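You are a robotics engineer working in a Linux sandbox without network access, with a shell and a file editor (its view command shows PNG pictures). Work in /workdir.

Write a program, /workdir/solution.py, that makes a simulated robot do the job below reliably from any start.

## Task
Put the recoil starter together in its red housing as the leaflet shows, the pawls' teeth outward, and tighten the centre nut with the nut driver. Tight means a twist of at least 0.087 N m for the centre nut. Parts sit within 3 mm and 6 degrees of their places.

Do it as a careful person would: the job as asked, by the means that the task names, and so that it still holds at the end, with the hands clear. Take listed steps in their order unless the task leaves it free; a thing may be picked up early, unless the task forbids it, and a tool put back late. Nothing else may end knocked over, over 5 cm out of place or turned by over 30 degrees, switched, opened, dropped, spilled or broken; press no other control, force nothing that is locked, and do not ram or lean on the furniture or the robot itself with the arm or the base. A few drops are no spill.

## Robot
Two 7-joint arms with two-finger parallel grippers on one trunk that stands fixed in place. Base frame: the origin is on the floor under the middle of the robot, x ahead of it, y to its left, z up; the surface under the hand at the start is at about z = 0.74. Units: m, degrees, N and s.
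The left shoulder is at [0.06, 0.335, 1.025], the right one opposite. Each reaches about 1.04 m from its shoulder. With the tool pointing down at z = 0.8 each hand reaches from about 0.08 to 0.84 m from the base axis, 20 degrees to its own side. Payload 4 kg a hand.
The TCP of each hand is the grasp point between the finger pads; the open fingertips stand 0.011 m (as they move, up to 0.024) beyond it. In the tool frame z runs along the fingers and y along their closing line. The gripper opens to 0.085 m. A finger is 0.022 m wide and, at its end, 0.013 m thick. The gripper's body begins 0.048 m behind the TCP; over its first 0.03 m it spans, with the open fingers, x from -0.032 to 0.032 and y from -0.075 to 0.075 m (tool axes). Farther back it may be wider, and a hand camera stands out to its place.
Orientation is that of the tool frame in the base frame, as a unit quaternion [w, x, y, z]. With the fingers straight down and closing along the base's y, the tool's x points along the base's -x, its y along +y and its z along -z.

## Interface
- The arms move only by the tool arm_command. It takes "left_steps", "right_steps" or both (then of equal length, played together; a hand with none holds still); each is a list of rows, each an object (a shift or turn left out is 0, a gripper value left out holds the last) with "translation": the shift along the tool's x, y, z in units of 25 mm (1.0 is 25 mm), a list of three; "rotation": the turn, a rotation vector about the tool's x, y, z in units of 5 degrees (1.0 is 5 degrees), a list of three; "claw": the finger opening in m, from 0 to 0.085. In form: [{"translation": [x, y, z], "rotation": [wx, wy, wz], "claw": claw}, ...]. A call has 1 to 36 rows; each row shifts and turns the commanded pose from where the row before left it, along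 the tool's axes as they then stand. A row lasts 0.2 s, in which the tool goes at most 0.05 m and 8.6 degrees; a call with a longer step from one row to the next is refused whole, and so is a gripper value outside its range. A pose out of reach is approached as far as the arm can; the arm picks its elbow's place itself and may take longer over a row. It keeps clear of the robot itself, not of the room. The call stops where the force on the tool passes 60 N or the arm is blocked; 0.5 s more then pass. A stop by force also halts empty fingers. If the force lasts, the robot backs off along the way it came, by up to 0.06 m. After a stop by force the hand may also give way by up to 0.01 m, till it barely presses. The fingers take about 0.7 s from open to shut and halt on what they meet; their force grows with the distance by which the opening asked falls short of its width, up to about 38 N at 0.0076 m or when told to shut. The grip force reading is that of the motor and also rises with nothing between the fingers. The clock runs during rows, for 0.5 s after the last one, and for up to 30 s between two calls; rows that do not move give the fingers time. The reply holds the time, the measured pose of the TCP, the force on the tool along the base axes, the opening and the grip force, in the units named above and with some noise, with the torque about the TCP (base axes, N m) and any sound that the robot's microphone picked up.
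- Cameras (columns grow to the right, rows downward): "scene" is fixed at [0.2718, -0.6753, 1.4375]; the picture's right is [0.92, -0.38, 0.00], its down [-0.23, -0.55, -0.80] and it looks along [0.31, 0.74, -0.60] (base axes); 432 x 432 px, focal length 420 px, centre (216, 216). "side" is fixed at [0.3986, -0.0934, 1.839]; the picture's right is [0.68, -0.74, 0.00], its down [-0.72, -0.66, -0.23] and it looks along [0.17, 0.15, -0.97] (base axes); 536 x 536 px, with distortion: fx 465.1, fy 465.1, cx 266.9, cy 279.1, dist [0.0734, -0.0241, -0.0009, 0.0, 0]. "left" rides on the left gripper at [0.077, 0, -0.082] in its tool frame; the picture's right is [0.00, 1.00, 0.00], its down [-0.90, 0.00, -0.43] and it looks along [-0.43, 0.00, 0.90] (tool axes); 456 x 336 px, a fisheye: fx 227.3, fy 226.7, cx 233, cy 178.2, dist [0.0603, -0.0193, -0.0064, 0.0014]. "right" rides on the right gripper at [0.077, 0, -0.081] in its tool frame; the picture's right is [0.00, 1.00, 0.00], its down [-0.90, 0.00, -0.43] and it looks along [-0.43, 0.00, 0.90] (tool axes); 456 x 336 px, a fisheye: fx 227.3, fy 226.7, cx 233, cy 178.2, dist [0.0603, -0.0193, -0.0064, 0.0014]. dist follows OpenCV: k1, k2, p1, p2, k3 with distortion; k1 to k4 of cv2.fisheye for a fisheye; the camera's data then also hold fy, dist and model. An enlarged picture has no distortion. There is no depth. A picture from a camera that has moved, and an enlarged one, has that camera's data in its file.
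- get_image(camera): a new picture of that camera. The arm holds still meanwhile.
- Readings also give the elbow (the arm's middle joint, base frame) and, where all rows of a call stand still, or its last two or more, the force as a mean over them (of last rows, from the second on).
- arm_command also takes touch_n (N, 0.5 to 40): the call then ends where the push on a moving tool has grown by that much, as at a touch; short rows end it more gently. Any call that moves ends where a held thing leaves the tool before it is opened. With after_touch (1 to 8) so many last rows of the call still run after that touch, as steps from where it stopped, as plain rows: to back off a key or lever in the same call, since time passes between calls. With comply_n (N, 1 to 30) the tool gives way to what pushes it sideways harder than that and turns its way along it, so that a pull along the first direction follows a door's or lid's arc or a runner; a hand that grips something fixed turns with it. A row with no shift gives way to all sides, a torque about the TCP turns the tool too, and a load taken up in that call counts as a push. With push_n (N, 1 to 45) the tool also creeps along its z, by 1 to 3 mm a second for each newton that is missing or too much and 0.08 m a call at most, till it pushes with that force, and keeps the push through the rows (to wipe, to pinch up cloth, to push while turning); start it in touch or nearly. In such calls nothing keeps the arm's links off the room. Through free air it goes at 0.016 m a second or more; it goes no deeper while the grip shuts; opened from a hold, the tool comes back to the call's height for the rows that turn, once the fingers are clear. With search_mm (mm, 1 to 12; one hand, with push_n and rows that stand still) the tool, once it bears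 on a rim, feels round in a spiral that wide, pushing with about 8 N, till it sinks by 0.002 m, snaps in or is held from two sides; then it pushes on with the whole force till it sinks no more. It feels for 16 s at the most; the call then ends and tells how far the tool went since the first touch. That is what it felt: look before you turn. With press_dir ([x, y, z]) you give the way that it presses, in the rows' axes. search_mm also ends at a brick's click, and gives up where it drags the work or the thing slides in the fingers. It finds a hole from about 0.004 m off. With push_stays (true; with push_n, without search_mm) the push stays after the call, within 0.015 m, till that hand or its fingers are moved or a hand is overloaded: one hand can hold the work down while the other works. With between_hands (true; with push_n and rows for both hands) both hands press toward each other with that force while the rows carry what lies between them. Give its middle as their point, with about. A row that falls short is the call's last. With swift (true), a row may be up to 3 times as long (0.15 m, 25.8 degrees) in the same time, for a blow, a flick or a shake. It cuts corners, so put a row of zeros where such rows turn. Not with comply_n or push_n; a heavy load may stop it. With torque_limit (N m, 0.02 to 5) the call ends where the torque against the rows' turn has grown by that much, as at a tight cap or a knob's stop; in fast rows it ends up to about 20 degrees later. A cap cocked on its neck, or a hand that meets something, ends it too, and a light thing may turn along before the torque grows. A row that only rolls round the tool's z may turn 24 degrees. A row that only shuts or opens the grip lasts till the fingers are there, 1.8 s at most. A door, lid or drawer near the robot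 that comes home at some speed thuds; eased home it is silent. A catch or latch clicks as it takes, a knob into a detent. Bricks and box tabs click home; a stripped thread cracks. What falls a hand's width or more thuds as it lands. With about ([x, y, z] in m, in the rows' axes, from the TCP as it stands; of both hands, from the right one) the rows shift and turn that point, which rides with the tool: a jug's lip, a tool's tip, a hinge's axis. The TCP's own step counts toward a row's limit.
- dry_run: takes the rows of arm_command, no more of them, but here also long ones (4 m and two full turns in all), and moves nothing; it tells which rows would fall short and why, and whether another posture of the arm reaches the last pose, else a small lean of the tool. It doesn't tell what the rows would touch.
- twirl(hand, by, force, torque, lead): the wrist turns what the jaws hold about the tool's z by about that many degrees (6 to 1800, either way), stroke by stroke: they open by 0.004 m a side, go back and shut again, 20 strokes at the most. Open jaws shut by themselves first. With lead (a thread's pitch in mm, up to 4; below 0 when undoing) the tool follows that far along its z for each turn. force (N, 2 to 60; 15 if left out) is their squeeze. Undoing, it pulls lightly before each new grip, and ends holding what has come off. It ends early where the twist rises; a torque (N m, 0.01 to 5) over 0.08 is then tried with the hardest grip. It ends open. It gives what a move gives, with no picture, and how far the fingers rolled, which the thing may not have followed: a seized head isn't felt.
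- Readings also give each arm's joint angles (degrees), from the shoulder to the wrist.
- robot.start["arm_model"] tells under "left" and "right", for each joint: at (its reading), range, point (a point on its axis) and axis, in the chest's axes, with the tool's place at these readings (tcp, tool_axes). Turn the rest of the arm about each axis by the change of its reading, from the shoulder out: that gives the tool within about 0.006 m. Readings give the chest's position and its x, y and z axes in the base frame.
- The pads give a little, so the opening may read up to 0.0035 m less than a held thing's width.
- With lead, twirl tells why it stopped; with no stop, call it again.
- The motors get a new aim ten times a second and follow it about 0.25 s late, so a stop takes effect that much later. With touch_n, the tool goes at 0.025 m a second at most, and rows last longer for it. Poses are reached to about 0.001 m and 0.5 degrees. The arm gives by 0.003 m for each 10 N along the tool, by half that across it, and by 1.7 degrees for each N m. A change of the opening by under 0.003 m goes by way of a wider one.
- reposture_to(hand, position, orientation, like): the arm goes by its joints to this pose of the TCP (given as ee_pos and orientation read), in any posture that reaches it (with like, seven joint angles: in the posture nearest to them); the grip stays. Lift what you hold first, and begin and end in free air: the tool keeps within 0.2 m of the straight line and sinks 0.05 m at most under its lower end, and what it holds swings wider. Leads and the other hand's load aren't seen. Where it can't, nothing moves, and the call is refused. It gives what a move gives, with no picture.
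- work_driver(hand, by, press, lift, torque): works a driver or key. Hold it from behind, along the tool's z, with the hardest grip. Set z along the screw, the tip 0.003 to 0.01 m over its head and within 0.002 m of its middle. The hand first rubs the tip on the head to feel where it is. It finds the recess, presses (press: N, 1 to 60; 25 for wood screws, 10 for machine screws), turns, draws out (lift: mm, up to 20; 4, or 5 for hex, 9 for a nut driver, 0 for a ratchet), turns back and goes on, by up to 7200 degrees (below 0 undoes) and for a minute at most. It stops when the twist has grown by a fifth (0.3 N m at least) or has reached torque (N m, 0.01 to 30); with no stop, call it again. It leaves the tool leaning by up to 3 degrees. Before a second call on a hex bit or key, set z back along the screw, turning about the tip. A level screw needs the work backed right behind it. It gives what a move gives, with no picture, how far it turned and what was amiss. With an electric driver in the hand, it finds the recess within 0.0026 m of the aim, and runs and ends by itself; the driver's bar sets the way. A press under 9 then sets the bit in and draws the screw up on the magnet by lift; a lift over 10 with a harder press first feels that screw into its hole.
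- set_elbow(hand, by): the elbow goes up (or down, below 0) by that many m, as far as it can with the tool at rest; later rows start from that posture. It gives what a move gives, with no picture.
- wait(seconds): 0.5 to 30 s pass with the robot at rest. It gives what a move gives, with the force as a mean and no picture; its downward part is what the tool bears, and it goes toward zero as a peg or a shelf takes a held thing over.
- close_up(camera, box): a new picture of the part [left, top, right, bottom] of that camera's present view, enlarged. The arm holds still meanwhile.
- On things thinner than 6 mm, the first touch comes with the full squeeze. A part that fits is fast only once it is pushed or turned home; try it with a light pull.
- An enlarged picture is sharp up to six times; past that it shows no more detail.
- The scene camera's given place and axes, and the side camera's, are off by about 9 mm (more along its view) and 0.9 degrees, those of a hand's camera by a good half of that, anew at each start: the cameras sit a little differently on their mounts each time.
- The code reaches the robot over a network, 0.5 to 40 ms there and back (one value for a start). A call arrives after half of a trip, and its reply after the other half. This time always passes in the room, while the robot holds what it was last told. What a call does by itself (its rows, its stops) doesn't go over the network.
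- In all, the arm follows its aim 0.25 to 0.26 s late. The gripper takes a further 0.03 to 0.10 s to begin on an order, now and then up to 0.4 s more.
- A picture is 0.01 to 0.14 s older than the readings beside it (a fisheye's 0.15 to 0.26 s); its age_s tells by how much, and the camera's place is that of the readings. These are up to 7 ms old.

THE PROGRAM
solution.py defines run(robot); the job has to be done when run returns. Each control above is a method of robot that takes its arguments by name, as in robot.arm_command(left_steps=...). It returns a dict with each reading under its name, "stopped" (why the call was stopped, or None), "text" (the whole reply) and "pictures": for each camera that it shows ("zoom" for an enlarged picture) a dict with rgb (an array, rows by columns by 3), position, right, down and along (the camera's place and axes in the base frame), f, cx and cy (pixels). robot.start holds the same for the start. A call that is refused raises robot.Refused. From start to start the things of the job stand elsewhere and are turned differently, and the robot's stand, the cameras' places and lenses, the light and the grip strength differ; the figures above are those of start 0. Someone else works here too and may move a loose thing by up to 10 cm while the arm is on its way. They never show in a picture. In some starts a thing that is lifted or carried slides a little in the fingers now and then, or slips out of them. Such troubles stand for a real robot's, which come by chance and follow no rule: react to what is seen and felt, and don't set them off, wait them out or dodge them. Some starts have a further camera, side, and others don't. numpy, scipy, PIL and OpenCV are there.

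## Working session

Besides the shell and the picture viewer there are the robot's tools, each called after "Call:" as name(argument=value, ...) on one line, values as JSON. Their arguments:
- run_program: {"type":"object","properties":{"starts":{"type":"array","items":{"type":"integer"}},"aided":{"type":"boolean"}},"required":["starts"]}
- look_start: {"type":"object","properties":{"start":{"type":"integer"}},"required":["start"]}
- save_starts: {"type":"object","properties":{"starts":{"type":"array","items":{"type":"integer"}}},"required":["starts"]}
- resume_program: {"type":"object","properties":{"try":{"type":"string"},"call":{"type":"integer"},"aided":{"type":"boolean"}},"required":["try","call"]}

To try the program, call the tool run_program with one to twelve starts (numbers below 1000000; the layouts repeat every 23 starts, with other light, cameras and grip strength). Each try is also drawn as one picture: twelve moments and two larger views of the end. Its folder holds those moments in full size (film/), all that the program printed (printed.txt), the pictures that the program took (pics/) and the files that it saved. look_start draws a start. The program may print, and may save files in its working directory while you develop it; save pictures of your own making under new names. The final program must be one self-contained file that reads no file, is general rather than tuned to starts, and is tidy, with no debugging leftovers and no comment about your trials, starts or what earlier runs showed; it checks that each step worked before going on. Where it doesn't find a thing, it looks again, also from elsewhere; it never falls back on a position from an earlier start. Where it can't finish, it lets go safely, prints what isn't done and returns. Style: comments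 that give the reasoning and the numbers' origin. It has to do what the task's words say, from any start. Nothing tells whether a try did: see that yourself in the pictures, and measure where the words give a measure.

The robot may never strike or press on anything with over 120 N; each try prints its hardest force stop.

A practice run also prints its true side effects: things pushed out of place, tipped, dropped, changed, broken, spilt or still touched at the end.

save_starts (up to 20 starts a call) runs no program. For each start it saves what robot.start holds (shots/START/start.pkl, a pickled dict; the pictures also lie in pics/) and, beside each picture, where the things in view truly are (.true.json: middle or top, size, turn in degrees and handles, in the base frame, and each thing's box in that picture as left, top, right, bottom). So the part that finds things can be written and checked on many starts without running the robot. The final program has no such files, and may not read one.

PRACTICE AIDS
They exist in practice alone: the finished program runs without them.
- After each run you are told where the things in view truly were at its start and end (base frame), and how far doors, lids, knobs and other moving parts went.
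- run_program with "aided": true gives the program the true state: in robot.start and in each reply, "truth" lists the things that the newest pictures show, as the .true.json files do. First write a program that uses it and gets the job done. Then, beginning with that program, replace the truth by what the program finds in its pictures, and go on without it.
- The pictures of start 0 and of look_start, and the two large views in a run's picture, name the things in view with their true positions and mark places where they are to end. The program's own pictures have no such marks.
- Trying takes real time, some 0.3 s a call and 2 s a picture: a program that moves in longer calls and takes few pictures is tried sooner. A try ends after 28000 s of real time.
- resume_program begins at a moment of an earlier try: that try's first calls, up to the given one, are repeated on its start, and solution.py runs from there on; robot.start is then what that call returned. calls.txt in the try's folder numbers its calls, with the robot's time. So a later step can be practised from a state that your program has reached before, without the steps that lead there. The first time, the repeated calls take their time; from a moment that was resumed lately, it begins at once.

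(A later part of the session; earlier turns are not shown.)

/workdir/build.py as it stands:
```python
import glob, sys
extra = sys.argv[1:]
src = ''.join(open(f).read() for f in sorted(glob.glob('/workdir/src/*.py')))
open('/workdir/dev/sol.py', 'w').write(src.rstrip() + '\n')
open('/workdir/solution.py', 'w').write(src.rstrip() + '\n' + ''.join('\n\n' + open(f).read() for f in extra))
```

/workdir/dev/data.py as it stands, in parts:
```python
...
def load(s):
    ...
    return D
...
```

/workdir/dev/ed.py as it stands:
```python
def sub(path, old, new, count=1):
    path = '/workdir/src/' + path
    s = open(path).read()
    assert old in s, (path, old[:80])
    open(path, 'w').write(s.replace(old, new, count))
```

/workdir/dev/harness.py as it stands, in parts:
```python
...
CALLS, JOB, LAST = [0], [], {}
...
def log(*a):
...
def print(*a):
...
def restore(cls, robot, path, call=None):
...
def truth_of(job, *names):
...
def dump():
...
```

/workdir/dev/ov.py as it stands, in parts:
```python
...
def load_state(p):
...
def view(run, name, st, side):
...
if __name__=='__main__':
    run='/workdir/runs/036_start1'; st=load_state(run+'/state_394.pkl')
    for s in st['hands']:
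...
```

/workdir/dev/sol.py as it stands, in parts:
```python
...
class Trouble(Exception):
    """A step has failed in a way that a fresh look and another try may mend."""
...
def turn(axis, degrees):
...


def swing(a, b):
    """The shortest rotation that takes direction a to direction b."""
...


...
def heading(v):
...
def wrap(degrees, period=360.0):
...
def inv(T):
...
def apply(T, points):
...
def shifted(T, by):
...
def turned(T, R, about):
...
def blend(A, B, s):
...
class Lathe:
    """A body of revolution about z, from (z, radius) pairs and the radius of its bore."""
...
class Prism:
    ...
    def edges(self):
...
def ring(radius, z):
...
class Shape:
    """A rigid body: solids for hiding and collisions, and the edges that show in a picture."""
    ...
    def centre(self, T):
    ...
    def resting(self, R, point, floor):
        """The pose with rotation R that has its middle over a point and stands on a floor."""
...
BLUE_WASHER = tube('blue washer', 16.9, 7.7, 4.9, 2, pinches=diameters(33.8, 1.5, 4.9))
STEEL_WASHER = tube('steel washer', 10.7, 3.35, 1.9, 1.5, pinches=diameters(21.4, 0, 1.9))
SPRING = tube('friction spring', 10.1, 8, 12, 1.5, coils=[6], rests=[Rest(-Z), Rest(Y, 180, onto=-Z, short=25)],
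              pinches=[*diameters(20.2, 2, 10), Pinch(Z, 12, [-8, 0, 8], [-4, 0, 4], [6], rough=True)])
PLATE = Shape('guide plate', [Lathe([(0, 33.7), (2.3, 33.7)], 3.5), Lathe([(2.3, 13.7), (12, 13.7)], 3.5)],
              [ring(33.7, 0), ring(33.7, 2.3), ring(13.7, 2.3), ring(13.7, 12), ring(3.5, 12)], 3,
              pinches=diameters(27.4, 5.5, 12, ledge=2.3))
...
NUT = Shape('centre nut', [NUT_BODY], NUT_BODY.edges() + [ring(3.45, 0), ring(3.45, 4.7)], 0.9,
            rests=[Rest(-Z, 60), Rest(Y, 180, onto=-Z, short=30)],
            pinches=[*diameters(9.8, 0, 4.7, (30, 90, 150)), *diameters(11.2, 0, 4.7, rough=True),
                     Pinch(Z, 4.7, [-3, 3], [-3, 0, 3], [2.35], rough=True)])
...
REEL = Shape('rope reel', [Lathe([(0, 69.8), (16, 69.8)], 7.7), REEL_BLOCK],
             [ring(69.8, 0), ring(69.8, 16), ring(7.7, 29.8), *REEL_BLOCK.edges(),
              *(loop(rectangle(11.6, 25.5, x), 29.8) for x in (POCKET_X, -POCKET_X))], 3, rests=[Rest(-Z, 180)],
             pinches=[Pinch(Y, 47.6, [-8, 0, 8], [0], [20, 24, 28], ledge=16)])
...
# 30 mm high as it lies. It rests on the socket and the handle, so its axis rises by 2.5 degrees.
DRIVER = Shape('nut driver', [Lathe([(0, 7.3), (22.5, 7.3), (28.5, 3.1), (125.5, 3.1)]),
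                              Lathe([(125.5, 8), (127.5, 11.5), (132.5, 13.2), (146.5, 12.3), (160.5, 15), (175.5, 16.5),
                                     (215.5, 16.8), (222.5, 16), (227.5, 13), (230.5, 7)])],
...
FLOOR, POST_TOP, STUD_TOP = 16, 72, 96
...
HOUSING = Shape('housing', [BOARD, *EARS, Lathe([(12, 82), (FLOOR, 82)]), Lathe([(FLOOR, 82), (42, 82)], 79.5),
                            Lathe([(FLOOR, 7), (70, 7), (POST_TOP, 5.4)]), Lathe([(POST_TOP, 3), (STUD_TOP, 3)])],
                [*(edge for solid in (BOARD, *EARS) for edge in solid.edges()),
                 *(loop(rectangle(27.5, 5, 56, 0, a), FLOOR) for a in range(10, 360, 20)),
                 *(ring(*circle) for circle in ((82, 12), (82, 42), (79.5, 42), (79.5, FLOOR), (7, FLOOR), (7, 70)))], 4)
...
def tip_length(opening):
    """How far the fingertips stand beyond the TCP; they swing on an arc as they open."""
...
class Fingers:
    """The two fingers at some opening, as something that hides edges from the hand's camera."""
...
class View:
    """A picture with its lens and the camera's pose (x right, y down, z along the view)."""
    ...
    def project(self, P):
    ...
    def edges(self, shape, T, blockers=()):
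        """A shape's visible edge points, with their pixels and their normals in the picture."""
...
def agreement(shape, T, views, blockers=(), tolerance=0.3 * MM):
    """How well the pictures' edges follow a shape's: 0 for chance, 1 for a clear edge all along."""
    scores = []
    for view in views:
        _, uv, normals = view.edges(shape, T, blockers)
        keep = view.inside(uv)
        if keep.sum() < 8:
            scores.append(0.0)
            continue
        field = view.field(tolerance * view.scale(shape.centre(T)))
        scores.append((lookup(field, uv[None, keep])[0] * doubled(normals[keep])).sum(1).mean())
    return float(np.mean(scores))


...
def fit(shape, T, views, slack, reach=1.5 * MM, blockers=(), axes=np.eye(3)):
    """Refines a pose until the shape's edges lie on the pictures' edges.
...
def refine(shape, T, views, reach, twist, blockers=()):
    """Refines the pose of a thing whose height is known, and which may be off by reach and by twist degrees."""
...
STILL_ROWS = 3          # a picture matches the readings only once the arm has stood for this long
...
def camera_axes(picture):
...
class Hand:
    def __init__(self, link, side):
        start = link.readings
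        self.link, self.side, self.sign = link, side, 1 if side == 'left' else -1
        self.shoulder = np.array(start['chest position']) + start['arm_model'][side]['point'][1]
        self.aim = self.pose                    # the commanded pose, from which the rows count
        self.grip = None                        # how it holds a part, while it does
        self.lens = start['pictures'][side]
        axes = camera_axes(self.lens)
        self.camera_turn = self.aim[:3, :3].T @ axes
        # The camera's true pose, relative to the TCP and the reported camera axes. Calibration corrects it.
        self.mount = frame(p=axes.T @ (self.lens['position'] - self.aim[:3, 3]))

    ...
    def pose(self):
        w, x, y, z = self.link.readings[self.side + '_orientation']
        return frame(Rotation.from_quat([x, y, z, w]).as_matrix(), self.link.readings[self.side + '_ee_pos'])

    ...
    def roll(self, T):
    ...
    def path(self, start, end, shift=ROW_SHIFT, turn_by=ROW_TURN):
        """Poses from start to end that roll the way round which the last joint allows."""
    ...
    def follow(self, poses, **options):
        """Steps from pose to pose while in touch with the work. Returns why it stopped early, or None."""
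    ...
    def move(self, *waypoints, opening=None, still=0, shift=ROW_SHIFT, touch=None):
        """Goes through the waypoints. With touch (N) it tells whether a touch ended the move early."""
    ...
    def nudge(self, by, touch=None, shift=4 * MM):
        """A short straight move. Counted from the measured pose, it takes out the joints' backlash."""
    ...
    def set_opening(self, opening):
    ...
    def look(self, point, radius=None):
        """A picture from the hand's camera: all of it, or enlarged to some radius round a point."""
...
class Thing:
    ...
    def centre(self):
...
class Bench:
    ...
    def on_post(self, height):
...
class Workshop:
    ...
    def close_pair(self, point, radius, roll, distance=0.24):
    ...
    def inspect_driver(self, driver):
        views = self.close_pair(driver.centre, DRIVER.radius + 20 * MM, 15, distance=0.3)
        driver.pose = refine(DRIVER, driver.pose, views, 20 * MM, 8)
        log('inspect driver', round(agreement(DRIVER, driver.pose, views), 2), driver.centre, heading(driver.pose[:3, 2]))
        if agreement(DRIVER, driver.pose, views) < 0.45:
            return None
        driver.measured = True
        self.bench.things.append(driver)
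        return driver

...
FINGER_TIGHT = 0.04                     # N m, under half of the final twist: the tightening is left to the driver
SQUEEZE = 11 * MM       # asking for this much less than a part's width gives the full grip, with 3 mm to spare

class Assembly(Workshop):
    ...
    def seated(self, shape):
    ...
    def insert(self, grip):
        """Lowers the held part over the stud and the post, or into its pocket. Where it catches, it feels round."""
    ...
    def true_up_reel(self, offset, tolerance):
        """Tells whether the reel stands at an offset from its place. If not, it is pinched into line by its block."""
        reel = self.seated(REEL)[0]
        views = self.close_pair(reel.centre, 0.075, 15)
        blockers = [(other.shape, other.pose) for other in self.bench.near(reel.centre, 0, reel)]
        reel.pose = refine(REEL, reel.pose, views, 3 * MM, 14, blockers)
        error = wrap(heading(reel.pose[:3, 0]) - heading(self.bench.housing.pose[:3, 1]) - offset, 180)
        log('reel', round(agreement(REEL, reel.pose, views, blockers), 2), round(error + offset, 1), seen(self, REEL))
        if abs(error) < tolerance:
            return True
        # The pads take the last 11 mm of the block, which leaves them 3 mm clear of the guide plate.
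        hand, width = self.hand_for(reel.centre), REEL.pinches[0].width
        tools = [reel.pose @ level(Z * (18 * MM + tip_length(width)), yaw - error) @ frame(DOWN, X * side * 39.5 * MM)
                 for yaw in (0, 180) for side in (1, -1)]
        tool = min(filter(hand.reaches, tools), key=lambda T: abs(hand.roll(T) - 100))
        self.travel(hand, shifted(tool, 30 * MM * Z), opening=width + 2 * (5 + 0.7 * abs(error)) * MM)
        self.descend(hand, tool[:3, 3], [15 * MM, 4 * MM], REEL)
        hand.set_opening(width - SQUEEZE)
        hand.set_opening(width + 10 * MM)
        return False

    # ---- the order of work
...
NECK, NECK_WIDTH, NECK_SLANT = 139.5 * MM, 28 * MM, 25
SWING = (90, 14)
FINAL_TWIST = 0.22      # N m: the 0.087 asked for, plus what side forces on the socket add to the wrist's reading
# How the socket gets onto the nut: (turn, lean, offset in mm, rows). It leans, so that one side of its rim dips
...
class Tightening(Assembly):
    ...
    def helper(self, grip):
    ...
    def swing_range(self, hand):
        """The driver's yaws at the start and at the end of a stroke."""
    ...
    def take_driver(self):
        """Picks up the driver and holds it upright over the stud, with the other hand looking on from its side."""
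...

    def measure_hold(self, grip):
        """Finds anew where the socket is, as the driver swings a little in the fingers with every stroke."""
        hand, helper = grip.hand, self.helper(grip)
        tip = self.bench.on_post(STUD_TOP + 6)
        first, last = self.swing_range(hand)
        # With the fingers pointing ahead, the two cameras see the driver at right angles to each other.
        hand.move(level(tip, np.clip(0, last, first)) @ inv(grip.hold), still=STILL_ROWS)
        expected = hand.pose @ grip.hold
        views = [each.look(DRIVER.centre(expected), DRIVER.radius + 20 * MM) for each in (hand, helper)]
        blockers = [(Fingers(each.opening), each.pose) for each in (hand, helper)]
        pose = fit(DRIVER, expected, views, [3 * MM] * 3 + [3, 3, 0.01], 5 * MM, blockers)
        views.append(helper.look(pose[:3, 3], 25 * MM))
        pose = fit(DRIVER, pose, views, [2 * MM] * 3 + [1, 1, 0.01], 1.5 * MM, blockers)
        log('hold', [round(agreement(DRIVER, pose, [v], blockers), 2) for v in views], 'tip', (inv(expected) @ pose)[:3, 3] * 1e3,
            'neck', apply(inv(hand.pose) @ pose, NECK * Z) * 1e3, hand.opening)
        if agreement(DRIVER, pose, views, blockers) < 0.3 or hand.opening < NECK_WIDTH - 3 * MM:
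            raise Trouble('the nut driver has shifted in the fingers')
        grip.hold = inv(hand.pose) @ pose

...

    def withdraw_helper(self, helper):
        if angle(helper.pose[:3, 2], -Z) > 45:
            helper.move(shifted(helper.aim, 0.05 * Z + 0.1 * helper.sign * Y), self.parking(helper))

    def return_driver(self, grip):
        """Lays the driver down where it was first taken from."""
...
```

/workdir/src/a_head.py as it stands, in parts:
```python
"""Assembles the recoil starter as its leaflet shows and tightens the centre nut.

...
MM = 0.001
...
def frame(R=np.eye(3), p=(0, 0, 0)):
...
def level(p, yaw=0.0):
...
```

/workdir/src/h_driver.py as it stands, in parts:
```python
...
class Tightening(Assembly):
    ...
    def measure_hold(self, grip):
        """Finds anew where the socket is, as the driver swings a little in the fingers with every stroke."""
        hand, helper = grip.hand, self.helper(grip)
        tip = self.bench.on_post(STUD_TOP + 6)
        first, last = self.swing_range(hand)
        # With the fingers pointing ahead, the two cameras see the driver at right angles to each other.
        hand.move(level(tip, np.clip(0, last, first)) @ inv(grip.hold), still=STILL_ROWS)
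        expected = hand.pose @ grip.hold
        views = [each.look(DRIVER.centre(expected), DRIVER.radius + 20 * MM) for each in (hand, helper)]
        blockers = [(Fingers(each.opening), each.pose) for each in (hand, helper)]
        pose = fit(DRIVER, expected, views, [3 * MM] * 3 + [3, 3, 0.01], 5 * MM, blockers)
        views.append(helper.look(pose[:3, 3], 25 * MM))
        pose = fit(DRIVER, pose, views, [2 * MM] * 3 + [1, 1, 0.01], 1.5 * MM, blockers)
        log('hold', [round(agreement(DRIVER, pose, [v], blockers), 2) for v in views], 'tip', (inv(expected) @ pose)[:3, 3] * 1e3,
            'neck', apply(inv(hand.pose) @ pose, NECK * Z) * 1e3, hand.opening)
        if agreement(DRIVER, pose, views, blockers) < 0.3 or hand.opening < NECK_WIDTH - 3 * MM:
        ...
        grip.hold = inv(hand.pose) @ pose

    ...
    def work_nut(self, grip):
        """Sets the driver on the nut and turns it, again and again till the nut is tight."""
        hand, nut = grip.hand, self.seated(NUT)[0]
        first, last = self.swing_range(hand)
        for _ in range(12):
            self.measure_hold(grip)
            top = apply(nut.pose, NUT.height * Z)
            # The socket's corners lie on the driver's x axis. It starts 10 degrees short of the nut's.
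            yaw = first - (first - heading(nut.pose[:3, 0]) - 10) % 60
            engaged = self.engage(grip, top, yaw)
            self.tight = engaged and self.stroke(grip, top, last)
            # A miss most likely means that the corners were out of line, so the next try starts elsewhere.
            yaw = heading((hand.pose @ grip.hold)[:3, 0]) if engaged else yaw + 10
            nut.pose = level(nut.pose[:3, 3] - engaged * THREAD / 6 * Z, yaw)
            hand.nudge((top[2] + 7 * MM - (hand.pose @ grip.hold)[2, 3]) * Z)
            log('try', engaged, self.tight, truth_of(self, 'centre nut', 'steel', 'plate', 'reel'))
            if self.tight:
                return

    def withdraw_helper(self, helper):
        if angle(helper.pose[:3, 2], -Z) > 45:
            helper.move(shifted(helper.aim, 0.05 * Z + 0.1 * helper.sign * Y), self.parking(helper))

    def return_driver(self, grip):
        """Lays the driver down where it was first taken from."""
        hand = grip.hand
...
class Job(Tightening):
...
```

```bash
cd /workdir && cat > dev/ov2.py <<'EOF'
from ov import *
run='/workdir/runs/036_start1'; st=load_state(run+'/state_394.pkl')
s0=pickle.load(open('/workdir/shots/1/start.pkl','rb'))
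def mk(name, side):
    j,mount,cturn,lens=view(run,name,st,side)
    R0=Rotation.from_quat(np.roll(s0[side+'_orientation'],-1)).as_matrix()
    off=R0.T@(s0['pictures'][side]['position']-np.array(s0[side+'_ee_pos']))
    A=camera_axes(j); Rt=A@cturn.T
    tcp=np.array(j['position'])-Rt@off
    return View(j, frame(A,tcp)@mount), frame(Rt,tcp)
TH={n:T for n,T,m,s in st['things']}
ims=[]
for own,h1,h2 in ((455,456,457),(469,470,471),(483,484,485)):
    (v0,T0),(v1,T1),(v2,_)=mk(f'{own}_zoom','left'),mk(f'{h1}_zoom','right'),mk(f'{h2}_zoom','right')
    for v in (v0,v2):
        P=fit(PLATE,TH['guide plate'],[v],[2*MM,2*MM,.02*MM,.03,.03,.1]); W=fit(STEEL_WASHER,TH['steel washer'],[v],[2*MM,2*MM,.02*MM,.03,.03,.1])
        print(own,'plate',(P-TH['guide plate'])[:3,3]*1e3,'washer',(W-TH['steel washer'])[:3,3]*1e3)
    for v,k in ((v0,5),(v2,2)):
        c=v.project(TH['centre nut'][:3,3]); h=456//k//2
        x0,y0=int(c[0]-h),max(0,int(c[1]-h)); im=cv2.resize(np.ascontiguousarray(v.rgb[y0:y0+2*h,x0:x0+2*h,::-1]),None,fx=k,fy=k,interpolation=cv2.INTER_CUBIC)
        for S in (NUT,STEEL_WASHER,PLATE):
            for u in v.edges(S,TH[S.name])[1]: cv2.circle(im,tuple(np.round((u-(x0,y0)+.5)*k-.5).astype(int).tolist()),1,(0,0,255),-1)
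        ims.append(cv2.resize(im,(456,456)))
cv2.imwrite('/workdir/v/a101.png',np.vstack([np.hstack(ims[i::2]) for i in range(2)]))
EOF
cd dev && OMP_NUM_THREADS=1 python3 ov2.py
```

```text
455 plate [-1.36  0.25 -0.  ] washer [0.71 0.28 0.  ]
455 plate [-2.43  0.67 -0.  ] washer [-0.83  0.    0.  ]
469 plate [-1.27 -0.11 -0.  ] washer [0.32 0.02 0.  ]
469 plate [-2.48  0.2  -0.  ] washer [-0.85 -0.03  0.  ]
483 plate [-1.01  0.4  -0.  ] washer [0.98 0.45 0.  ]
483 plate [-2.46  0.45 -0.  ] washer [-0.86 -0.1   0.  ]
```

View /workdir/v/a101.png

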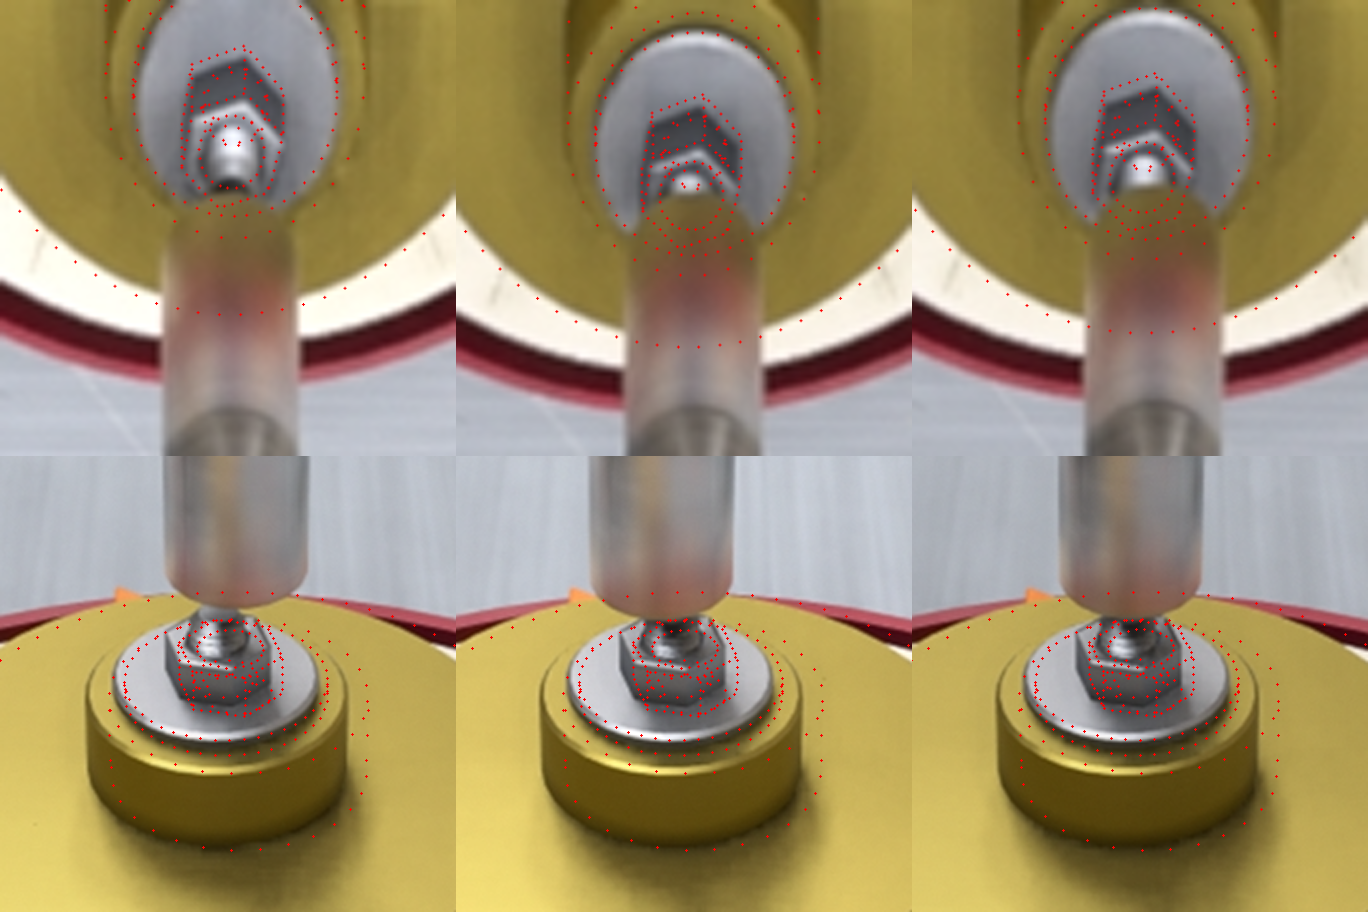

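```bash
cd /workdir && grep -n "seat \|inhand" runs/036_start1/log.txt | cut -c1-150 | head -24; for s in 4 6; do ls runs/036_start$s/state* | tr '\n' ' '; echo; ls runs/036_start$s/pics | grep png | tail -32 | tr '\n' ' '; echo; done; tail -22 runs/036_start1/printed.txt | cut -c1-250
```

```text
31:[109 302] inhand pawl 0.32 [-0.01  0.17  0.2 ] [ 0.18 -4.8  -0.5 ] [0.5061, 0.2609, 0.7652] [([0.712, -0.044, 0.747], -137.0, 0), ([0.504, 0.259, 0
35:[122 322] inhand spring cassette 0.74 [-0.07 -0.31  1.92] [-0.23  0.78  0.13] [0.5525, 0.1, 0.8473] [([0.552, 0.1, 0.849], 83.0, 0)]
37:[134 337] seat spring cassette 0.91 [-0.09  0.25 -1.57] 2.0 -0.2 [([0.555, 0.101, 0.762], 81.0, 0)]
41:[142 349] inhand blue washer 0.85 [-0.33 -0.31  0.61] [ 0.07 -1.19 -0.03] [0.5554, 0.1016, 0.8448] [([0.555, 0.102, 0.846], -71.0, 0)]
43:[154 366] seat blue washer 0.91 [-0.33  0.33 -0.18] 2.7 -0.1 [([0.555, 0.1, 0.77], -70.0, 0)]
47:[162 380] inhand rope reel 0.81 [-0.26 -0.41  0.28] [ 0.03 -0.03 -0.17] [0.5547, 0.1023, 0.8598] [([0.554, 0.103, 0.861], 92.0, 0)]
49:[174 396] seat rope reel 0.87 [-0.52  0.73 -0.07] 0.4 -0.2 [([0.555, 0.1, 0.788], 92.0, 0)]
54:[182 411] inhand pawl 0.4 [0.17 0.2  1.07] [ 0.07 -2.55 -0.57] [0.4955, -0.1124, 0.7799] [([0.495, -0.115, 0.782], -110.0, 2), ([0.504, 0.257, 0.74
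59:[199 439] inhand pawl 0.81 [-0.   -0.23  1.04] [-0.33  0.85 -0.  ] [0.5541, 0.0685, 0.8143] [([0.494, -0.11, 0.763], -110.0, 0), ([0.554, 0.068, 0.
61:[209 450] seat pawl 0.85 [-0.41 -0.73  0.91] 1.1 -0.1 [([0.494, -0.11, 0.763], -110.0, 0), ([0.555, 0.068, 0.805], -88.0, 0)]
66:[221 475] inhand pawl 0.78 [ 0.03 -0.14  2.42] [-0.03 -2.4   0.72] [0.5539, 0.1328, 0.8157] [([0.554, 0.132, 0.816], 90.0, 0), ([0.555, 0.068, 0.80
68:[232 492] seat pawl 0.78 [ 0.5  -1.37  0.32] 1.5 -0.2 [([0.554, 0.131, 0.805], 91.0, 0), ([0.555, 0.067, 0.805], -89.0, 0)]
72:[240 504] inhand friction spring 0.69 [-0.37 -0.26 -1.05] [ 0.13 -1.02  0.03] [0.5563, 0.1012, 0.8489] [([0.556, 0.101, 0.85], 25.0, 0)]
74:[252 517] seat friction spring 0.88 [ 0.09 -0.51 -0.39] 0.4 -0.0 [([0.555, 0.099, 0.809], 24.0, 0)]
78:[261 534] inhand guide plate 0.83 [-0.09 -0.1  -0.04] [ 0.04  0.91 -0.15] [0.5544, 0.0967, 0.8503] [([0.555, 0.097, 0.851], -81.0, 0)]
80:[272 546] seat guide plate 0.95 [ 0.82  0.36 -0.66] 0.2 -5.2 [([0.556, 0.1, 0.821], -81.0, 0)]
84:[280 558] inhand steel washer 0.81 [ 0.18 -0.09  0.56] [ 0.11 -1.85  0.01] [0.5526, 0.0998, 0.8442] [([0.553, 0.1, 0.845], -68.0, 0)]
86:[290 568] seat steel washer 0.96 [-0.45  0.38 -0.64] 1.9 0.1 [([0.555, 0.1, 0.828], -69.0, 0)]
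90:[298 578] inhand centre nut 0.62 [ 0.08 -0.13 -0.3 ] [-0.11  1.08  0.05] [0.5572, 0.1002, 0.8437] [([0.558, 0.1, 0.844], 130.0, 0)]
runs/036_start4/state_130.pkl runs/036_start4/state_150.pkl runs/036_start4/state_170.pkl runs/036_start4/state_205.pkl runs/036_start4/state_21.pkl runs/036_start4/state_284.pkl runs/036_start4/state_318.pkl runs/036_start4/state_339.pkl runs/036_start4/state_359.pkl runs/036_start4/state_393.pkl runs/036_start4/state_417.pkl runs/036_start4/state_507.pkl runs/036_start4/state_511.pkl runs/036_start4/state_94.pkl 
418_zoom.png 431_zoom.png 433_zoom.png 435_zoom.png 437_zoom.png 445_zoom.png 447_zoom.png 456_zoom.png 458_zoom.png 460_zoom.png 462_zoom.png 464_zoom.png 466_zoom.png 468_zoom.png 477_zoom.png 478_zoom.png 479_zoom.png 493_scene.png 495_zoom.png 496_zoom.png 497_zoom.png 509_scene.png 511_zoom.png 512_zoom.png 513_zoom.png 525_scene.png 527_zoom.png 528_zoom.png 529_zoom.png 543_scene.png 551_zoom.png 553_zoom.png 
runs/036_start6/state_102.pkl runs/036_start6/state_123.pkl runs/036_start6/state_144.pkl runs/036_start6/state_165.pkl runs/036_start6/state_186.pkl runs/036_start6/state_205.pkl runs/036_start6/state_21.pkl runs/036_start6/state_244.pkl runs/036_start6/state_263.pkl runs/036_start6/state_281.pkl runs/036_start6/state_317.pkl runs/036_start6/state_371.pkl 
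472_scene.png 474_zoom.png 475_zoom.png 476_zoom.png 488_scene.png 490_zoom.png 491_zoom.png 492_zoom.png 509_zoom.png 511_zoom.png 513_zoom.png 515_zoom.png 520_zoom.png 522_zoom.png 526_zoom.png 528_zoom.png 532_zoom.png 534_zoom.png 538_zoom.png 540_zoom.png 544_zoom.png 546_zoom.png 550_zoom.png 552_zoom.png 556_zoom.png 558_zoom.png 562_zoom.png 565_zoom.png 569_zoom.png 571_zoom.png 575_zoom.png 577_zoom.png 
[778] Gave up, as it failed again and again. Not done: lining the reel up.
```

```bash
cd /workdir && cat > dev/ov3.py <<'EOF'
from ov import *
def go(s, state, triples):
    run=f'/workdir/runs/036_start{s}'; st=load_state(run+f'/state_{state}.pkl')
    s0=pickle.load(open(f'/workdir/shots/{s}/start.pkl','rb'))
    def mk(name, side):
        j,mount,cturn,lens=view(run,name,st,side)
        R0=Rotation.from_quat(np.roll(s0[side+'_orientation'],-1)).as_matrix()
        off=R0.T@(s0['pictures'][side]['position']-np.array(s0[side+'_ee_pos']))
        A=camera_axes(j); Rt=A@cturn.T
        tcp=np.array(j['position'])-Rt@off
        return View(j, frame(A,tcp)@mount)
    TH={n:T for n,T,m,s in st['things']}; H=TH['housing']
    for n in triples:
        for k,side in enumerate(('left','right','right')):
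            v=mk(f'{n+k}_zoom',side)
            out=[]
            for S,T in ((HOUSING,H),(NUT,TH['centre nut']),(STEEL_WASHER,TH['steel washer']),(PLATE,TH['guide plate'])):
                T=frame(T[:3,:3],[*H[:2,3],T[2,3]])
                if S is HOUSING:
                    bl=[(REEL,TH['rope reel']),(PLATE,TH['guide plate'])]
                else: bl=[]
                if S is NUT: T=max((fit(S,level(T[:3,3],a),[v],[2*MM,2*MM,.02*MM,.03,.03,10],2*MM) for a in range(0,60,15)),key=lambda T:agreement(S,T,[v])); P=T
                else: P=fit(S,T,[v],[2*MM,2*MM,.02*MM,.03,.03,.1],2*MM,bl)
                out.append((P-H)[:2,3]*1e3)
            print(s,n+k,side,*out)
go(1,394,[455,469]); go(4,417,[477,495]); go(6,371,[474,490])
EOF
cd dev && OMP_NUM_THREADS=1 python3 ov3.py
```

```text
1 455 left [1.78 0.8 ] [ 0.65 -0.09] [0.27 0.66] [-0.55  0.64]
1 456 right [-2.64  1.15] [-1.91  0.87] [-0.39 -0.2 ] [-1.84  0.09]
1 457 right [-0.86  1.32] [-1.38  1.43] [-1.29  0.39] [-1.65  0.4 ]
1 469 left [2.09 0.45] [ 0.58 -0.4 ] [-0.11  0.4 ] [-0.46  0.25]
1 470 right [-2.64  1.17] [-1.19  0.88] [-0.38 -0.26] [-1.75  0.  ]
1 471 right [0.16 0.73] [-1.36  1.34] [-1.31  0.35] [-1.67  0.43]
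4 477 left [ 0.88 -1.09] [ 0.35 -0.43] [-1.05 -0.02] [-1.55  0.1 ]
4 478 right [0.39 1.78] [0.32 0.53] [-0.39  0.1 ] [-0.02  0.19]
4 479 right [0.68 1.52] [0.28 0.71] [ 0.07 -0.3 ] [0.05 0.55]
4 495 left [ 0.63 -0.87] [ 0.06 -0.2 ] [-1.25  0.26] [-1.6   0.41]
4 496 right [0.28 1.75] [0.69 0.51] [-0.21  0.39] [-0.13  0.22]
4 497 right [0.8  1.67] [0.27 0.85] [ 0.11 -0.1 ] [0.03 0.69]
6 474 left [0.35 1.26] [-0.39  1.1 ] [-1.57  1.22] [-2.02  0.82]
6 475 right [-1.56  2.17] [-0.44  1.36] [-1.24  0.56] [-0.67 -0.34]
6 476 right [-0.29  2.07] [-0.18  1.24] [-0.98 -0.05] [-0.58  0.16]
6 490 left [0.38 1.14] [-0.51  0.95] [-1.54  1.23] [-1.82  0.63]
6 491 right [-1.74  1.89] [-0.43  1.15] [-1.22  0.6 ] [-0.66 -0.33]
6 492 right [-0.24  1.94] [-0.14  0.79] [-0.83 -0.26] [-0.43 -0.1 ]
```

```bash
cd /workdir && cp -r src src_bak_2
cd dev && cat > e1.py <<'EOF'
from ed import sub
sub('b_shapes.py', '''DRIVER = Shape('nut driver', [Lathe([(0, 7.3), (22.5, 7.3), (28.5, 3.1), (125.5, 3.1)]),
                              Lathe(''', '''SOCKET_PROFILE = [(0, 7.3), (22.5, 7.3), (28.5, 3.1)]
SOCKET = Shape('socket', [Lathe(SOCKET_PROFILE)], [ring(r, z) for z, r in SOCKET_PROFILE], 0.9)
DRIVER = Shape('nut driver', [Lathe([*SOCKET_PROFILE, (125.5, 3.1)]),
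                              Lathe(''')
sub('g_job.py', '''        views = self.close_pair(driver.centre, DRIVER.radius + 20 * MM, 15, distance=0.3)
        driver.pose = refine(DRIVER, driver.pose, views, 20 * MM, 8)
''', '''        views = self.close_pair(driver.centre, DRIVER.radius + 20 * MM, 15, distance=0.3)
        lying = turn(Z, heading(driver.pose[:3, 2]) - 180) @ swing(DRIVER.rests[0].down, -Z)
        driver.pose = refine(DRIVER, DRIVER.resting(lying, driver.centre, self.bench.table), views, 20 * MM, 8)
''')
sub('g_job.py', '''        """Tells whether the reel stands at an offset from its place. If not, it is pinched into line by its block."""''',
 '''        """Tells whether the reel stands at an offset from its place. If not, it is turned there by its block."""''')
sub('g_job.py', '''level(Z * (18 * MM + tip_length(width)), yaw - error) @''', '''level(Z * (18 * MM + tip_length(width)), yaw) @''')
sub('g_job.py', '''opening=width + 2 * (5 + 0.7 * abs(error)) * MM)''', '''opening=width + 10 * MM)''')
sub('g_job.py', '''        hand.set_opening(width - SQUEEZE)
        hand.set_opening(width + 10 * MM)
        return False
''', '''        hand.set_opening(width - 4 * MM)
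        arc = np.linspace(0, -error - math.copysign(REEL_PLAY, error), 2 + int(abs(error) / 2))[1:]
        hand.move(*(turned(hand.aim, turn(Z, a), self.bench.on_post(0)) for a in arc), touch=12)
        hand.set_opening(width + 10 * MM)
        return False
''')
sub('g_job.py', '''SQUEEZE = 11 * MM ''', '''REEL_PLAY = 1.0                         # degrees that the hand turns before the reel follows
SQUEEZE = 11 * MM ''')
s = open('/workdir/src/h_driver.py').read()
a, b = s.index('    def measure_hold'), s.index('    def withdraw_helper')
new = '''    def sight(self, grip, yaw):
        """Holds the socket over the stud and measures it anew, as the driver rocks in the fingers with every stroke.

        The nut is measured in the same pictures, so that the cameras' errors cancel. Returns the pose of its top."""
        hands = [grip.hand, self.helper(grip)]
        grip.hand.move(level(self.bench.on_post(STUD_TOP + 6), yaw) @ inv(grip.hold), still=STILL_ROWS)
        expected = grip.hand.pose @ grip.hold
        fingers = [(Fingers(hand.opening), hand.pose) for hand in hands]
        whole = [hand.look(DRIVER.centre(expected), DRIVER.radius + 20 * MM) for hand in hands]
        driver = fit(DRIVER, expected, whole, [3 * MM] * 3 + [3, 3, 0.01], 5 * MM, fingers)
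        close = [hand.look(self.bench.on_post(STUD_TOP + 10), 28 * MM) for hand in hands]
        driver = fit(SOCKET, driver, close, [2 * MM] * 3 + [0.1, 0.1, 0.01], 2 * MM)
        nuts = [fit(NUT, level(self.bench.on_post(STUD_TOP) - SNUG_DEPTH * Z, a), close, [2 * MM] * 3 + [0.03, 0.03, 10],
                    2 * MM, [(SOCKET, driver)]) for a in range(0, 60, 15)]
        nut = max(nuts, key=lambda T: agreement(NUT, T, close, [(SOCKET, driver)]))
        log('sight', round(agreement(DRIVER, driver, whole, fingers), 2), [round(agreement(SOCKET, driver, [v]), 2) for v in close],
            [round(agreement(NUT, nut, [v], [(SOCKET, driver)]), 2) for v in close], 'tip', (inv(expected) @ driver)[:3, 3] * 1e3,
            'nut', (nut[:3, 3] - self.bench.on_post(STUD_TOP)) * 1e3, round(heading(nut[:3, 0]) % 60),
            'neck', apply(inv(grip.hand.pose) @ driver, NECK * Z) * 1e3, grip.hand.opening, keep(driver, nut, close))
        if agreement(SOCKET, driver, close) < 0.3 or grip.hand.opening < NECK_WIDTH - 3 * MM:
            raise Trouble('the nut driver has shifted in the fingers')
        grip.hold = inv(grip.hand.pose) @ driver
        return shifted(nut, NUT.height * Z)

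    def engage(self, grip, top, yaw, hook):
        """Sets the socket on the nut, whose top is at a point. Tells whether it went on."""
        hand = grip.hand
        toward = turn(Z, yaw + hook[0][0] * 0 + CORNER[0]) @ X      # one of the nut's corners

        def tool(turning, lean, offset, height):
            R = turn(np.cross(Z, toward), lean) @ turn(Z, yaw + turning)
            return frame(R, top + offset * MM * toward + height * Z) @ inv(grip.hold)

        def tip():
            return (hand.pose @ grip.hold)[:3, 3] - top

        hand.move(tool(*hook[0][:3], 7 * MM))
        for height, touch in ((4 * MM, None), (1.5 * MM, 3), (-2 * MM, 3)):
            if hand.nudge(hook[0][2] * MM * toward + height * Z - tip(), touch):
                break
        trace = []
        for before, after in zip(np.array(hook), np.array(hook[1:])):
            trace.append(np.r_[tip() @ toward, tip() @ np.cross(Z, toward), tip()[2]] * 1e3)
            poses = [tool(*(before + s * (after - before))[:3], tip()[2]) for s in np.arange(1, after[3] + 1) / after[3]]
            stopped = hand.follow(poses, push_n=PUSH[0], press_dir=(-grip.hold[:3, 2]).tolist())
            if stopped:
                raise Trouble(f'the {hand.side} hand {stopped}')
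            if tip()[2] < -2.8 * MM:        # of the nut's 4.7 mm
                break
        trace.append(np.r_[tip() @ toward, tip() @ np.cross(Z, toward), tip()[2]] * 1e3)
        log('  hook', *(t.round(1) for t in trace))
        return tip()[2] < -2.8 * MM

    def swing_driver(self, grip, tip, end, **options):
        """Turns the driver to the yaw end, while it comes upright over the point tip. Returns why it stopped early."""
        start = grip.hand.pose @ grip.hold
        yaws = np.linspace(heading(start[:3, 0]), end, 2 + int(abs(heading(start[:3, 0]) - end) / 7.5))
        error = inv(level(tip, yaws[0])) @ start
        poses = [level(tip, yaw) @ blend(error, np.eye(4), min(1.0, k / 3)) for k, yaw in enumerate(yaws)]
        stopped = grip.hand.follow([pose @ inv(grip.hold) for pose in poses[1:]], **options)
        log('stroke', round(yaws[0]), round(heading((grip.hand.pose @ grip.hold)[:3, 0])), round(end), stopped and stopped[:50], grip.hand.force,
            self.link.readings[grip.hand.side + '_moment'])
        if stopped and 'torque grew' not in stopped:
            raise Trouble(f'the {grip.hand.side} hand {stopped}')
        return stopped

    def stroke(self, grip, top, end):
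        """Turns the engaged driver clockwise to the yaw end. Tells whether the twist stopped it first."""
        hand = grip.hand
        driver = hand.pose @ grip.hold
        # The rim is kept off the washer, which would drag the reel round.
        tip = np.array([*top[:2], min(driver[2, 3] + MM, top[2] - 3.3 * MM)])
        hand.move(level(tip, heading(driver[:3, 0])) @ inv(grip.hold), shift=MM)
        for _ in range(2):      # one stop may be a catch; a tight nut stops it again after it has been eased
            stopped = self.swing_driver(grip, tip, end, torque_limit=FINAL_TWIST)
            hand.move(level(tip, heading((hand.pose @ grip.hold)[:3, 0]) + 4) @ inv(grip.hold))
            if not stopped:
                return False
        return True

    def work_nut(self, grip):
        """Sets the driver on the nut and turns it, again and again till the nut is tight."""
        raise NotImplementedError

'''
open('/workdir/src/h_driver.py', 'w').write(s[:a] + new + s[b:])
sub('h_driver.py', "FINAL_TWIST = 0.22 ", "SNUG_DEPTH = 7.9 * MM\nCORNER, PUSH = [60], [3]\nFINAL_TWIST = 0.22 ")
EOF
python3 e1.py && cat >> harness.py <<'EOF'
KEPT = []
def keep(*a):
    KEPT.append([[{k: x for k, x in v.__dict__.items() if k != 'fields'} for v in t] if isinstance(t, list) else t for t in a])
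    pickle.dump(KEPT[-1], open(f'kept_{CALLS[0]}.pkl', 'wb')); return ''
EOF
cat > r12.py <<'EOF'
def run(robot):
    job = restore(Job, robot, '/workdir/runs/036_start1/state_340.pkl')
    for _ in range(3):
        if job.true_up_reel(2.5, 1.5): break
    nut = job.seated(NUT)[0]
    grip = job.take_driver(); hand = grip.hand
    first, last = job.swing_range(hand)
    rng = np.random.default_rng(0)
    V = {'A': [(10, 5, 1.3, 0), (10, 5, 1.3, 3), (2, 5, -1.8, 8), (-6, 0, -1.5, 8), (-10, 0, 0, 4)],
         'B': [(15, 9, 1.5, 0), (15, 9, 1.5, 3), (10, 9, -1.2, 6), (-2, 4, -1.2, 8), (-15, 2, -1.0, 8), (-20, 0, 0, 4)]}
    corners = heading(nut.pose[:3, 0]); slip = 0
    for i in range(14):
        name = 'AB'[i % 2]
        yaw = first - 15 - (first - 15 - corners) % 60
        if yaw - 20 < last - 5: yaw = yaw
        top = job.sight(grip, yaw + 10)
        measured = heading(top[:3, 0])
        log('corner change', round(wrap(measured - corners, 60), 1))
        yaw += wrap(measured - yaw, 60)
        ok = job.engage(grip, top[:3, 3], yaw, V[name])
        log('RESULT', name, ok, round(yaw))
        corners = measured
        if ok:
            job.stroke(grip, top[:3, 3], max(last, yaw - 35))
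            tip = (hand.pose @ grip.hold)[:3, 3]
            back = min(first - 5, yaw + rng.uniform(-5, 25))
            job.swing_driver(grip, tip, back + 12)
            job.swing_driver(grip, tip, back - 3)
            corners = heading((hand.pose @ grip.hold)[:3, 0])
            hand.move(level(tip, corners + 4) @ inv(grip.hold))
        hand.nudge((top[2, 3] + 7 * MM - (hand.pose @ grip.hold)[2, 3]) * Z)
    job.return_driver(grip)
    for _ in range(3):
        if job.true_up_reel(0, 1.5): break
EOF
cd .. && python3 build.py dev/harness.py dev/r12.py && python3 -c "
import sys; sys.path.insert(0,'dev')
from sol import *
L=swing(DRIVER.rests[0].down,-Z); print(L.round(2), heading(L[:,2]))"
```

```text
[[ 0.04 -0.    1.  ]
 [ 0.    1.    0.  ]
 [-1.    0.    0.04]] 0.0
```

```bash
cd /workdir/dev && python3 -c "
from ed import sub
sub('g_job.py', 'heading(driver.pose[:3, 2]) - 180)', 'heading(driver.pose[:3, 2]))')" && cd .. && python3 build.py dev/harness.py dev/r12.py
```

```text
(no output)
```

Call:
resume_program(try="036_start1", call=340, aided=true)

```text
start 1: the program crashed; ended at 640 s after 1 calls; force stops 0; side effects: none; picture: runs/037_start1/film.png
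truly, at the start (base frame, m): spring cassette middle [0.736, 0.31, 0.746], turned 110.0 degrees; blue thrust washer middle [0.552, -0.082, 0.766], turned -89.0 degrees; rope reel middle [0.571, 0.352, 0.755], turned 123.0 degrees; orange pawl middle [0.712, -0.044, 0.747], turned -137.0 degrees; orange pawl middle [0.538, 0.155, 0.763], turned -128.0 degrees; friction spring middle [0.466, 0.049, 0.758], turned -16.0 degrees; guide plate middle [0.736, -0.209, 0.746], turned -115.0 degrees; steel washer middle [0.553, -0.142, 0.765], turned -89.0 degrees; centre nut middle [0.413, 0.052, 0.742], turned 137.0 degrees; starter parts holder middle [0.503, -0.142, 0.752], turned -89.0 degrees; nut driver middle [0.728, 0.135, 0.755], turned -80.0 degrees
truly, at the end (base frame, m): spring cassette middle [0.556, 0.1, 0.762], turned 80.0 degrees; blue thrust washer middle [0.556, 0.1, 0.77], turned -70.0 degrees; rope reel middle [0.555, 0.099, 0.788], turned 90.0 degrees; orange pawl middle [0.555, 0.131, 0.805], turned 90.0 degrees; orange pawl middle [0.555, 0.067, 0.805], turned -90.0 degrees; friction spring middle [0.556, 0.1, 0.809], turned 23.0 degrees; guide plate middle [0.556, 0.1, 0.821], turned -84.0 degrees; steel washer middle [0.555, 0.1, 0.828], turned -63.0 degrees; centre nut middle [0.413, 0.052, 0.742], turned 137.0 degrees; starter parts holder middle [0.503, -0.142, 0.752], turned -89.0 degrees; nut driver middle [0.728, 0.135, 0.755], turned -80.0 degrees
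Traceback (most recent call last):
  File "solution.py", line 2011, in run
    if job.true_up_reel(2.5, 1.5): break
       ~~~~~~~~~~~~~~~~^^^^^^^^^^
  File "solution.py", line 1595, in true_up_reel
    views = self.close_pair(reel.centre, 0.075, 15)
  File "solution.py", line 1313, in close_pair
    return [self.go_and_look(hand, point, radius, distance, roll, aside=aside) for aside in (-14, 14)]
            ~~~~~~~~~~~~~~~~^^^^^^^^^^^^^^^^^^^^^^^^^^^^^^^^^^^^^^^^^^^^^^^^^^
  File "solution.py", line 1247, in go_and_look
    self.travel(hand, tool, opening=0.085, still=STILL_ROWS)
    ~~~~~~~~~~~^^^^^^^^^^^^^^^^^^^^^^^^^^^^^^^^^^^^^^^^^^^^^
  File "solution.py", line 1236, in travel
    hand.move(self.raised(hand, hand.aim), self.raised(hand, tool), tool, **options)
    ~~~~~~~~~^^^^^^^^^^^^^^^^^^^^^^^^^^^^^^^^^^^^^^^^^^^^^^^^^^^^^^^^^^^^^^^^^^^^^^^
  File "solution.py", line 772, in move
    raise Trouble(f'the {self.side} hand fell short')
<run_path>.Trouble: the right hand fell short
```

```bash
cd /workdir; wc -l runs/037_start1/calls.txt; paste <(cut -c1-40 runs/036_start1/calls.txt) <(cut -c1-40 runs/037_start1/calls.txt) | awk 'NR%20==0 || (NR>285 && NR<322)' | head -60
```

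```text
341 runs/037_start1/calls.txt
20 45.6 s arm_command	20 45.6 s arm_command
40 66.7 s close_up	40 66.6 s close_up
60 109.7 s close_up	60 108.9 s close_up
80 189.8 s close_up	80 187.5 s close_up
100 286.2 s arm_command	100 284.8 s arm_command
120 318.9 s arm_command	120 316.6 s arm_command
140 346.3 s arm_command	140 343.2 s arm_command
160 376.9 s arm_command	160 372.1 s arm_command
180 407.1 s arm_command	180 402.2 s arm_command
200 440.2 s arm_command	200 435.1 s arm_command
220 474.8 s arm_command	220 469.8 s arm_command
240 504.4 s close_up	240 499.1 s close_up
260 533.7 s arm_command	260 529.0 s arm_command
280 557.6 s close_up	280 552.7 s close_up
286 563.1 s arm_command	286 558.1 s arm_command
287 565.9 s arm_command	287 560.9 s arm_command
288 565.9 s close_up	288 560.9 s close_up
289 567.9 s arm_command	289 562.8 s arm_command
290 567.9 s close_up	290 562.9 s close_up
291 570.9 s arm_command	291 565.9 s arm_command
292 571.0 s close_up	292 565.9 s close_up
293 572.0 s arm_command	293 567.0 s arm_command
294 573.0 s arm_command	294 567.9 s arm_command
295 573.9 s arm_command	295 568.9 s arm_command
296 575.0 s arm_command	296 569.8 s arm_command
297 577.8 s arm_command	297 572.5 s arm_command
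298 577.8 s close_up	298 572.5 s close_up
299 578.6 s arm_command	299 573.4 s arm_command
300 579.4 s arm_command	300 574.1 s arm_command
301 580.1 s arm_command	301 574.9 s arm_command
302 580.8 s arm_command	302 575.6 s arm_command
303 581.8 s arm_command	303 576.3 s arm_command
304 627.8 s twirl	304 578.4 s twirl
305 629.0 s arm_command	305 579.3 s arm_command
306 629.8 s arm_command	306 580.2 s arm_command
307 631.1 s arm_command	307 581.5 s arm_command
308 638.9 s arm_command	308 585.5 s arm_command
309 638.9 s close_up	309 585.6 s close_up
310 640.8 s arm_command	310 586.8 s arm_command
311 640.9 s close_up	311 586.8 s close_up
312 647.1 s arm_command	312 593.1 s arm_command
313 647.9 s arm_command	313 593.8 s arm_command
314 648.8 s arm_command	314 595.0 s arm_command
315 649.5 s arm_command	315 595.7 s arm_command
316 708.4 s twirl	316 598.0 s twirl
317 776.3 s twirl	317 600.1 s twirl
318 807.2 s twirl	318 602.1 s twirl
319 808.0 s arm_command	319 602.8 s arm_command
320 809.3 s arm_command	320 604.1 s arm_command
321 817.0 s arm_command	321 610.5 s arm_command
340 855.0 s close_up	340 637.6 s close_up
360 888.3 s arm_command	
380 923.4 s arm_command	
400 963.5 s arm_command	
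420 999.5 s arm_command	
440 1023.9 s get_image	
460 1044.3 s close_up	
480 1071.5 s arm_command	
500 1093.9 s close_up	
520 1118.8 s arm_command	
```

```bash
cd /workdir/dev && cat > e2.py <<'EOF'
from ed import sub
sub('h_driver.py', '''        raise NotImplementedError
''', '''        hand, nut = grip.hand, self.seated(NUT)[0]
        first, last = self.swing_range(hand)
        corners, twist, misses = heading(nut.pose[:3, 0]), 0, 0       # twist: of the socket's corners in the fingers
        engaged = False
        for _ in range(12):
            yaw = first - 4 - (first - 4 - corners + twist) % 60
            top = self.sight(grip, min(first, yaw + 10))
            change = wrap(heading(top[:3, 0]) - corners, 60)
            corners, twist = corners + change, twist + engaged * change
            yaw = first - 4 - (first - 4 - corners + twist) % 60
            engaged = self.engage(grip, top[:3, 3], yaw, HOOKS['B'])
            log('try', engaged, round(yaw), 'twist', round(twist), 'change', round(change))
            if engaged:
                self.tight = self.stroke(grip, top[:3, 3], last)
                corners = heading((hand.pose @ grip.hold)[:3, 0]) + twist
            else:
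                misses += 1
                twist = wrap(twist + 20, 60)
            hand.nudge((top[2, 3] + 7 * MM - (hand.pose @ grip.hold)[2, 3]) * Z)
            log('   ', self.tight, truth_of(self, 'centre nut', 'steel', 'plate', 'reel'))
            if self.tight or misses > 5:
                return
''')
sub('h_driver.py', '''            R = turn(np.cross(Z, toward), lean) @ turn(Z, yaw + turning)
''', '''            R = turn(np.cross(Z, toward), lean) @ turn(Z, np.clip(yaw + turning, last - 5, first))
''')
sub('h_driver.py', '''        toward = turn(Z, yaw + hook''', '''        first, last = self.swing_range(hand)
        toward = turn(Z, yaw + hook''')
sub('h_driver.py', '''CORNER, PUSH''', '''HOOKS = {'A': [(10, 5, 1.3, 0), (10, 5, 1.3, 3), (2, 5, -1.8, 8), (-6, 0, -1.5, 8), (-10, 0, 0, 4)],
         'B': [(15, 9, 1.5, 0), (15, 9, 1.5, 3), (10, 9, -1.2, 6), (-2, 4, -1.2, 8), (-15, 2, -1.0, 8), (-20, 0, 0, 4)]}
CORNER, PUSH''')
EOF
python3 e2.py && cat > r12.py <<'EOF'
def trials(job):
    nut = job.seated(NUT)[0]
    grip = job.take_driver(); hand = grip.hand
    first, last = job.swing_range(hand)
    rng = np.random.default_rng(0)
    corners = heading(nut.pose[:3, 0])
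    for i in range(12):
        name = 'AB'[i % 2]
        yaw = first - 8 - (first - 8 - corners) % 60
        top = job.sight(grip, min(first, yaw + 10))
        measured = heading(top[:3, 0])
        log('corner change', round(wrap(measured - corners, 60), 1))
        yaw += wrap(measured - yaw, 60)
        ok = job.engage(grip, top[:3, 3], yaw, HOOKS[name])
        log('RESULT', name, ok, round(yaw))
        corners = measured
        if ok:
            job.stroke(grip, top[:3, 3], max(last, yaw - 35))
            tip = (hand.pose @ grip.hold)[:3, 3]
            back = rng.uniform(first - 35, first - 15)
            job.swing_driver(grip, tip, back + 12)
            job.swing_driver(grip, tip, back - 3)
            corners = heading((hand.pose @ grip.hold)[:3, 0])
            hand.move(level(tip, corners + 4) @ inv(grip.hold))
        hand.nudge((top[2, 3] + 7 * MM - (hand.pose @ grip.hold)[2, 3]) * Z)
    job.return_driver(grip)
    return True
_steps = Job.steps
def steps(self):
    for name, f in _steps(self):
        if name == 'setting the reel ahead':
            done = []
            def once():
                if done: return True
                done.append(1); return trials(self)
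            yield 'trials', once
        yield name, f
Job.steps = steps
EOF
cd .. && python3 build.py dev/harness.py dev/r12.py && python3 -m pyflakes solution.py 2>&1 | head
```

```text
python3.13: No module named pyflakes
```

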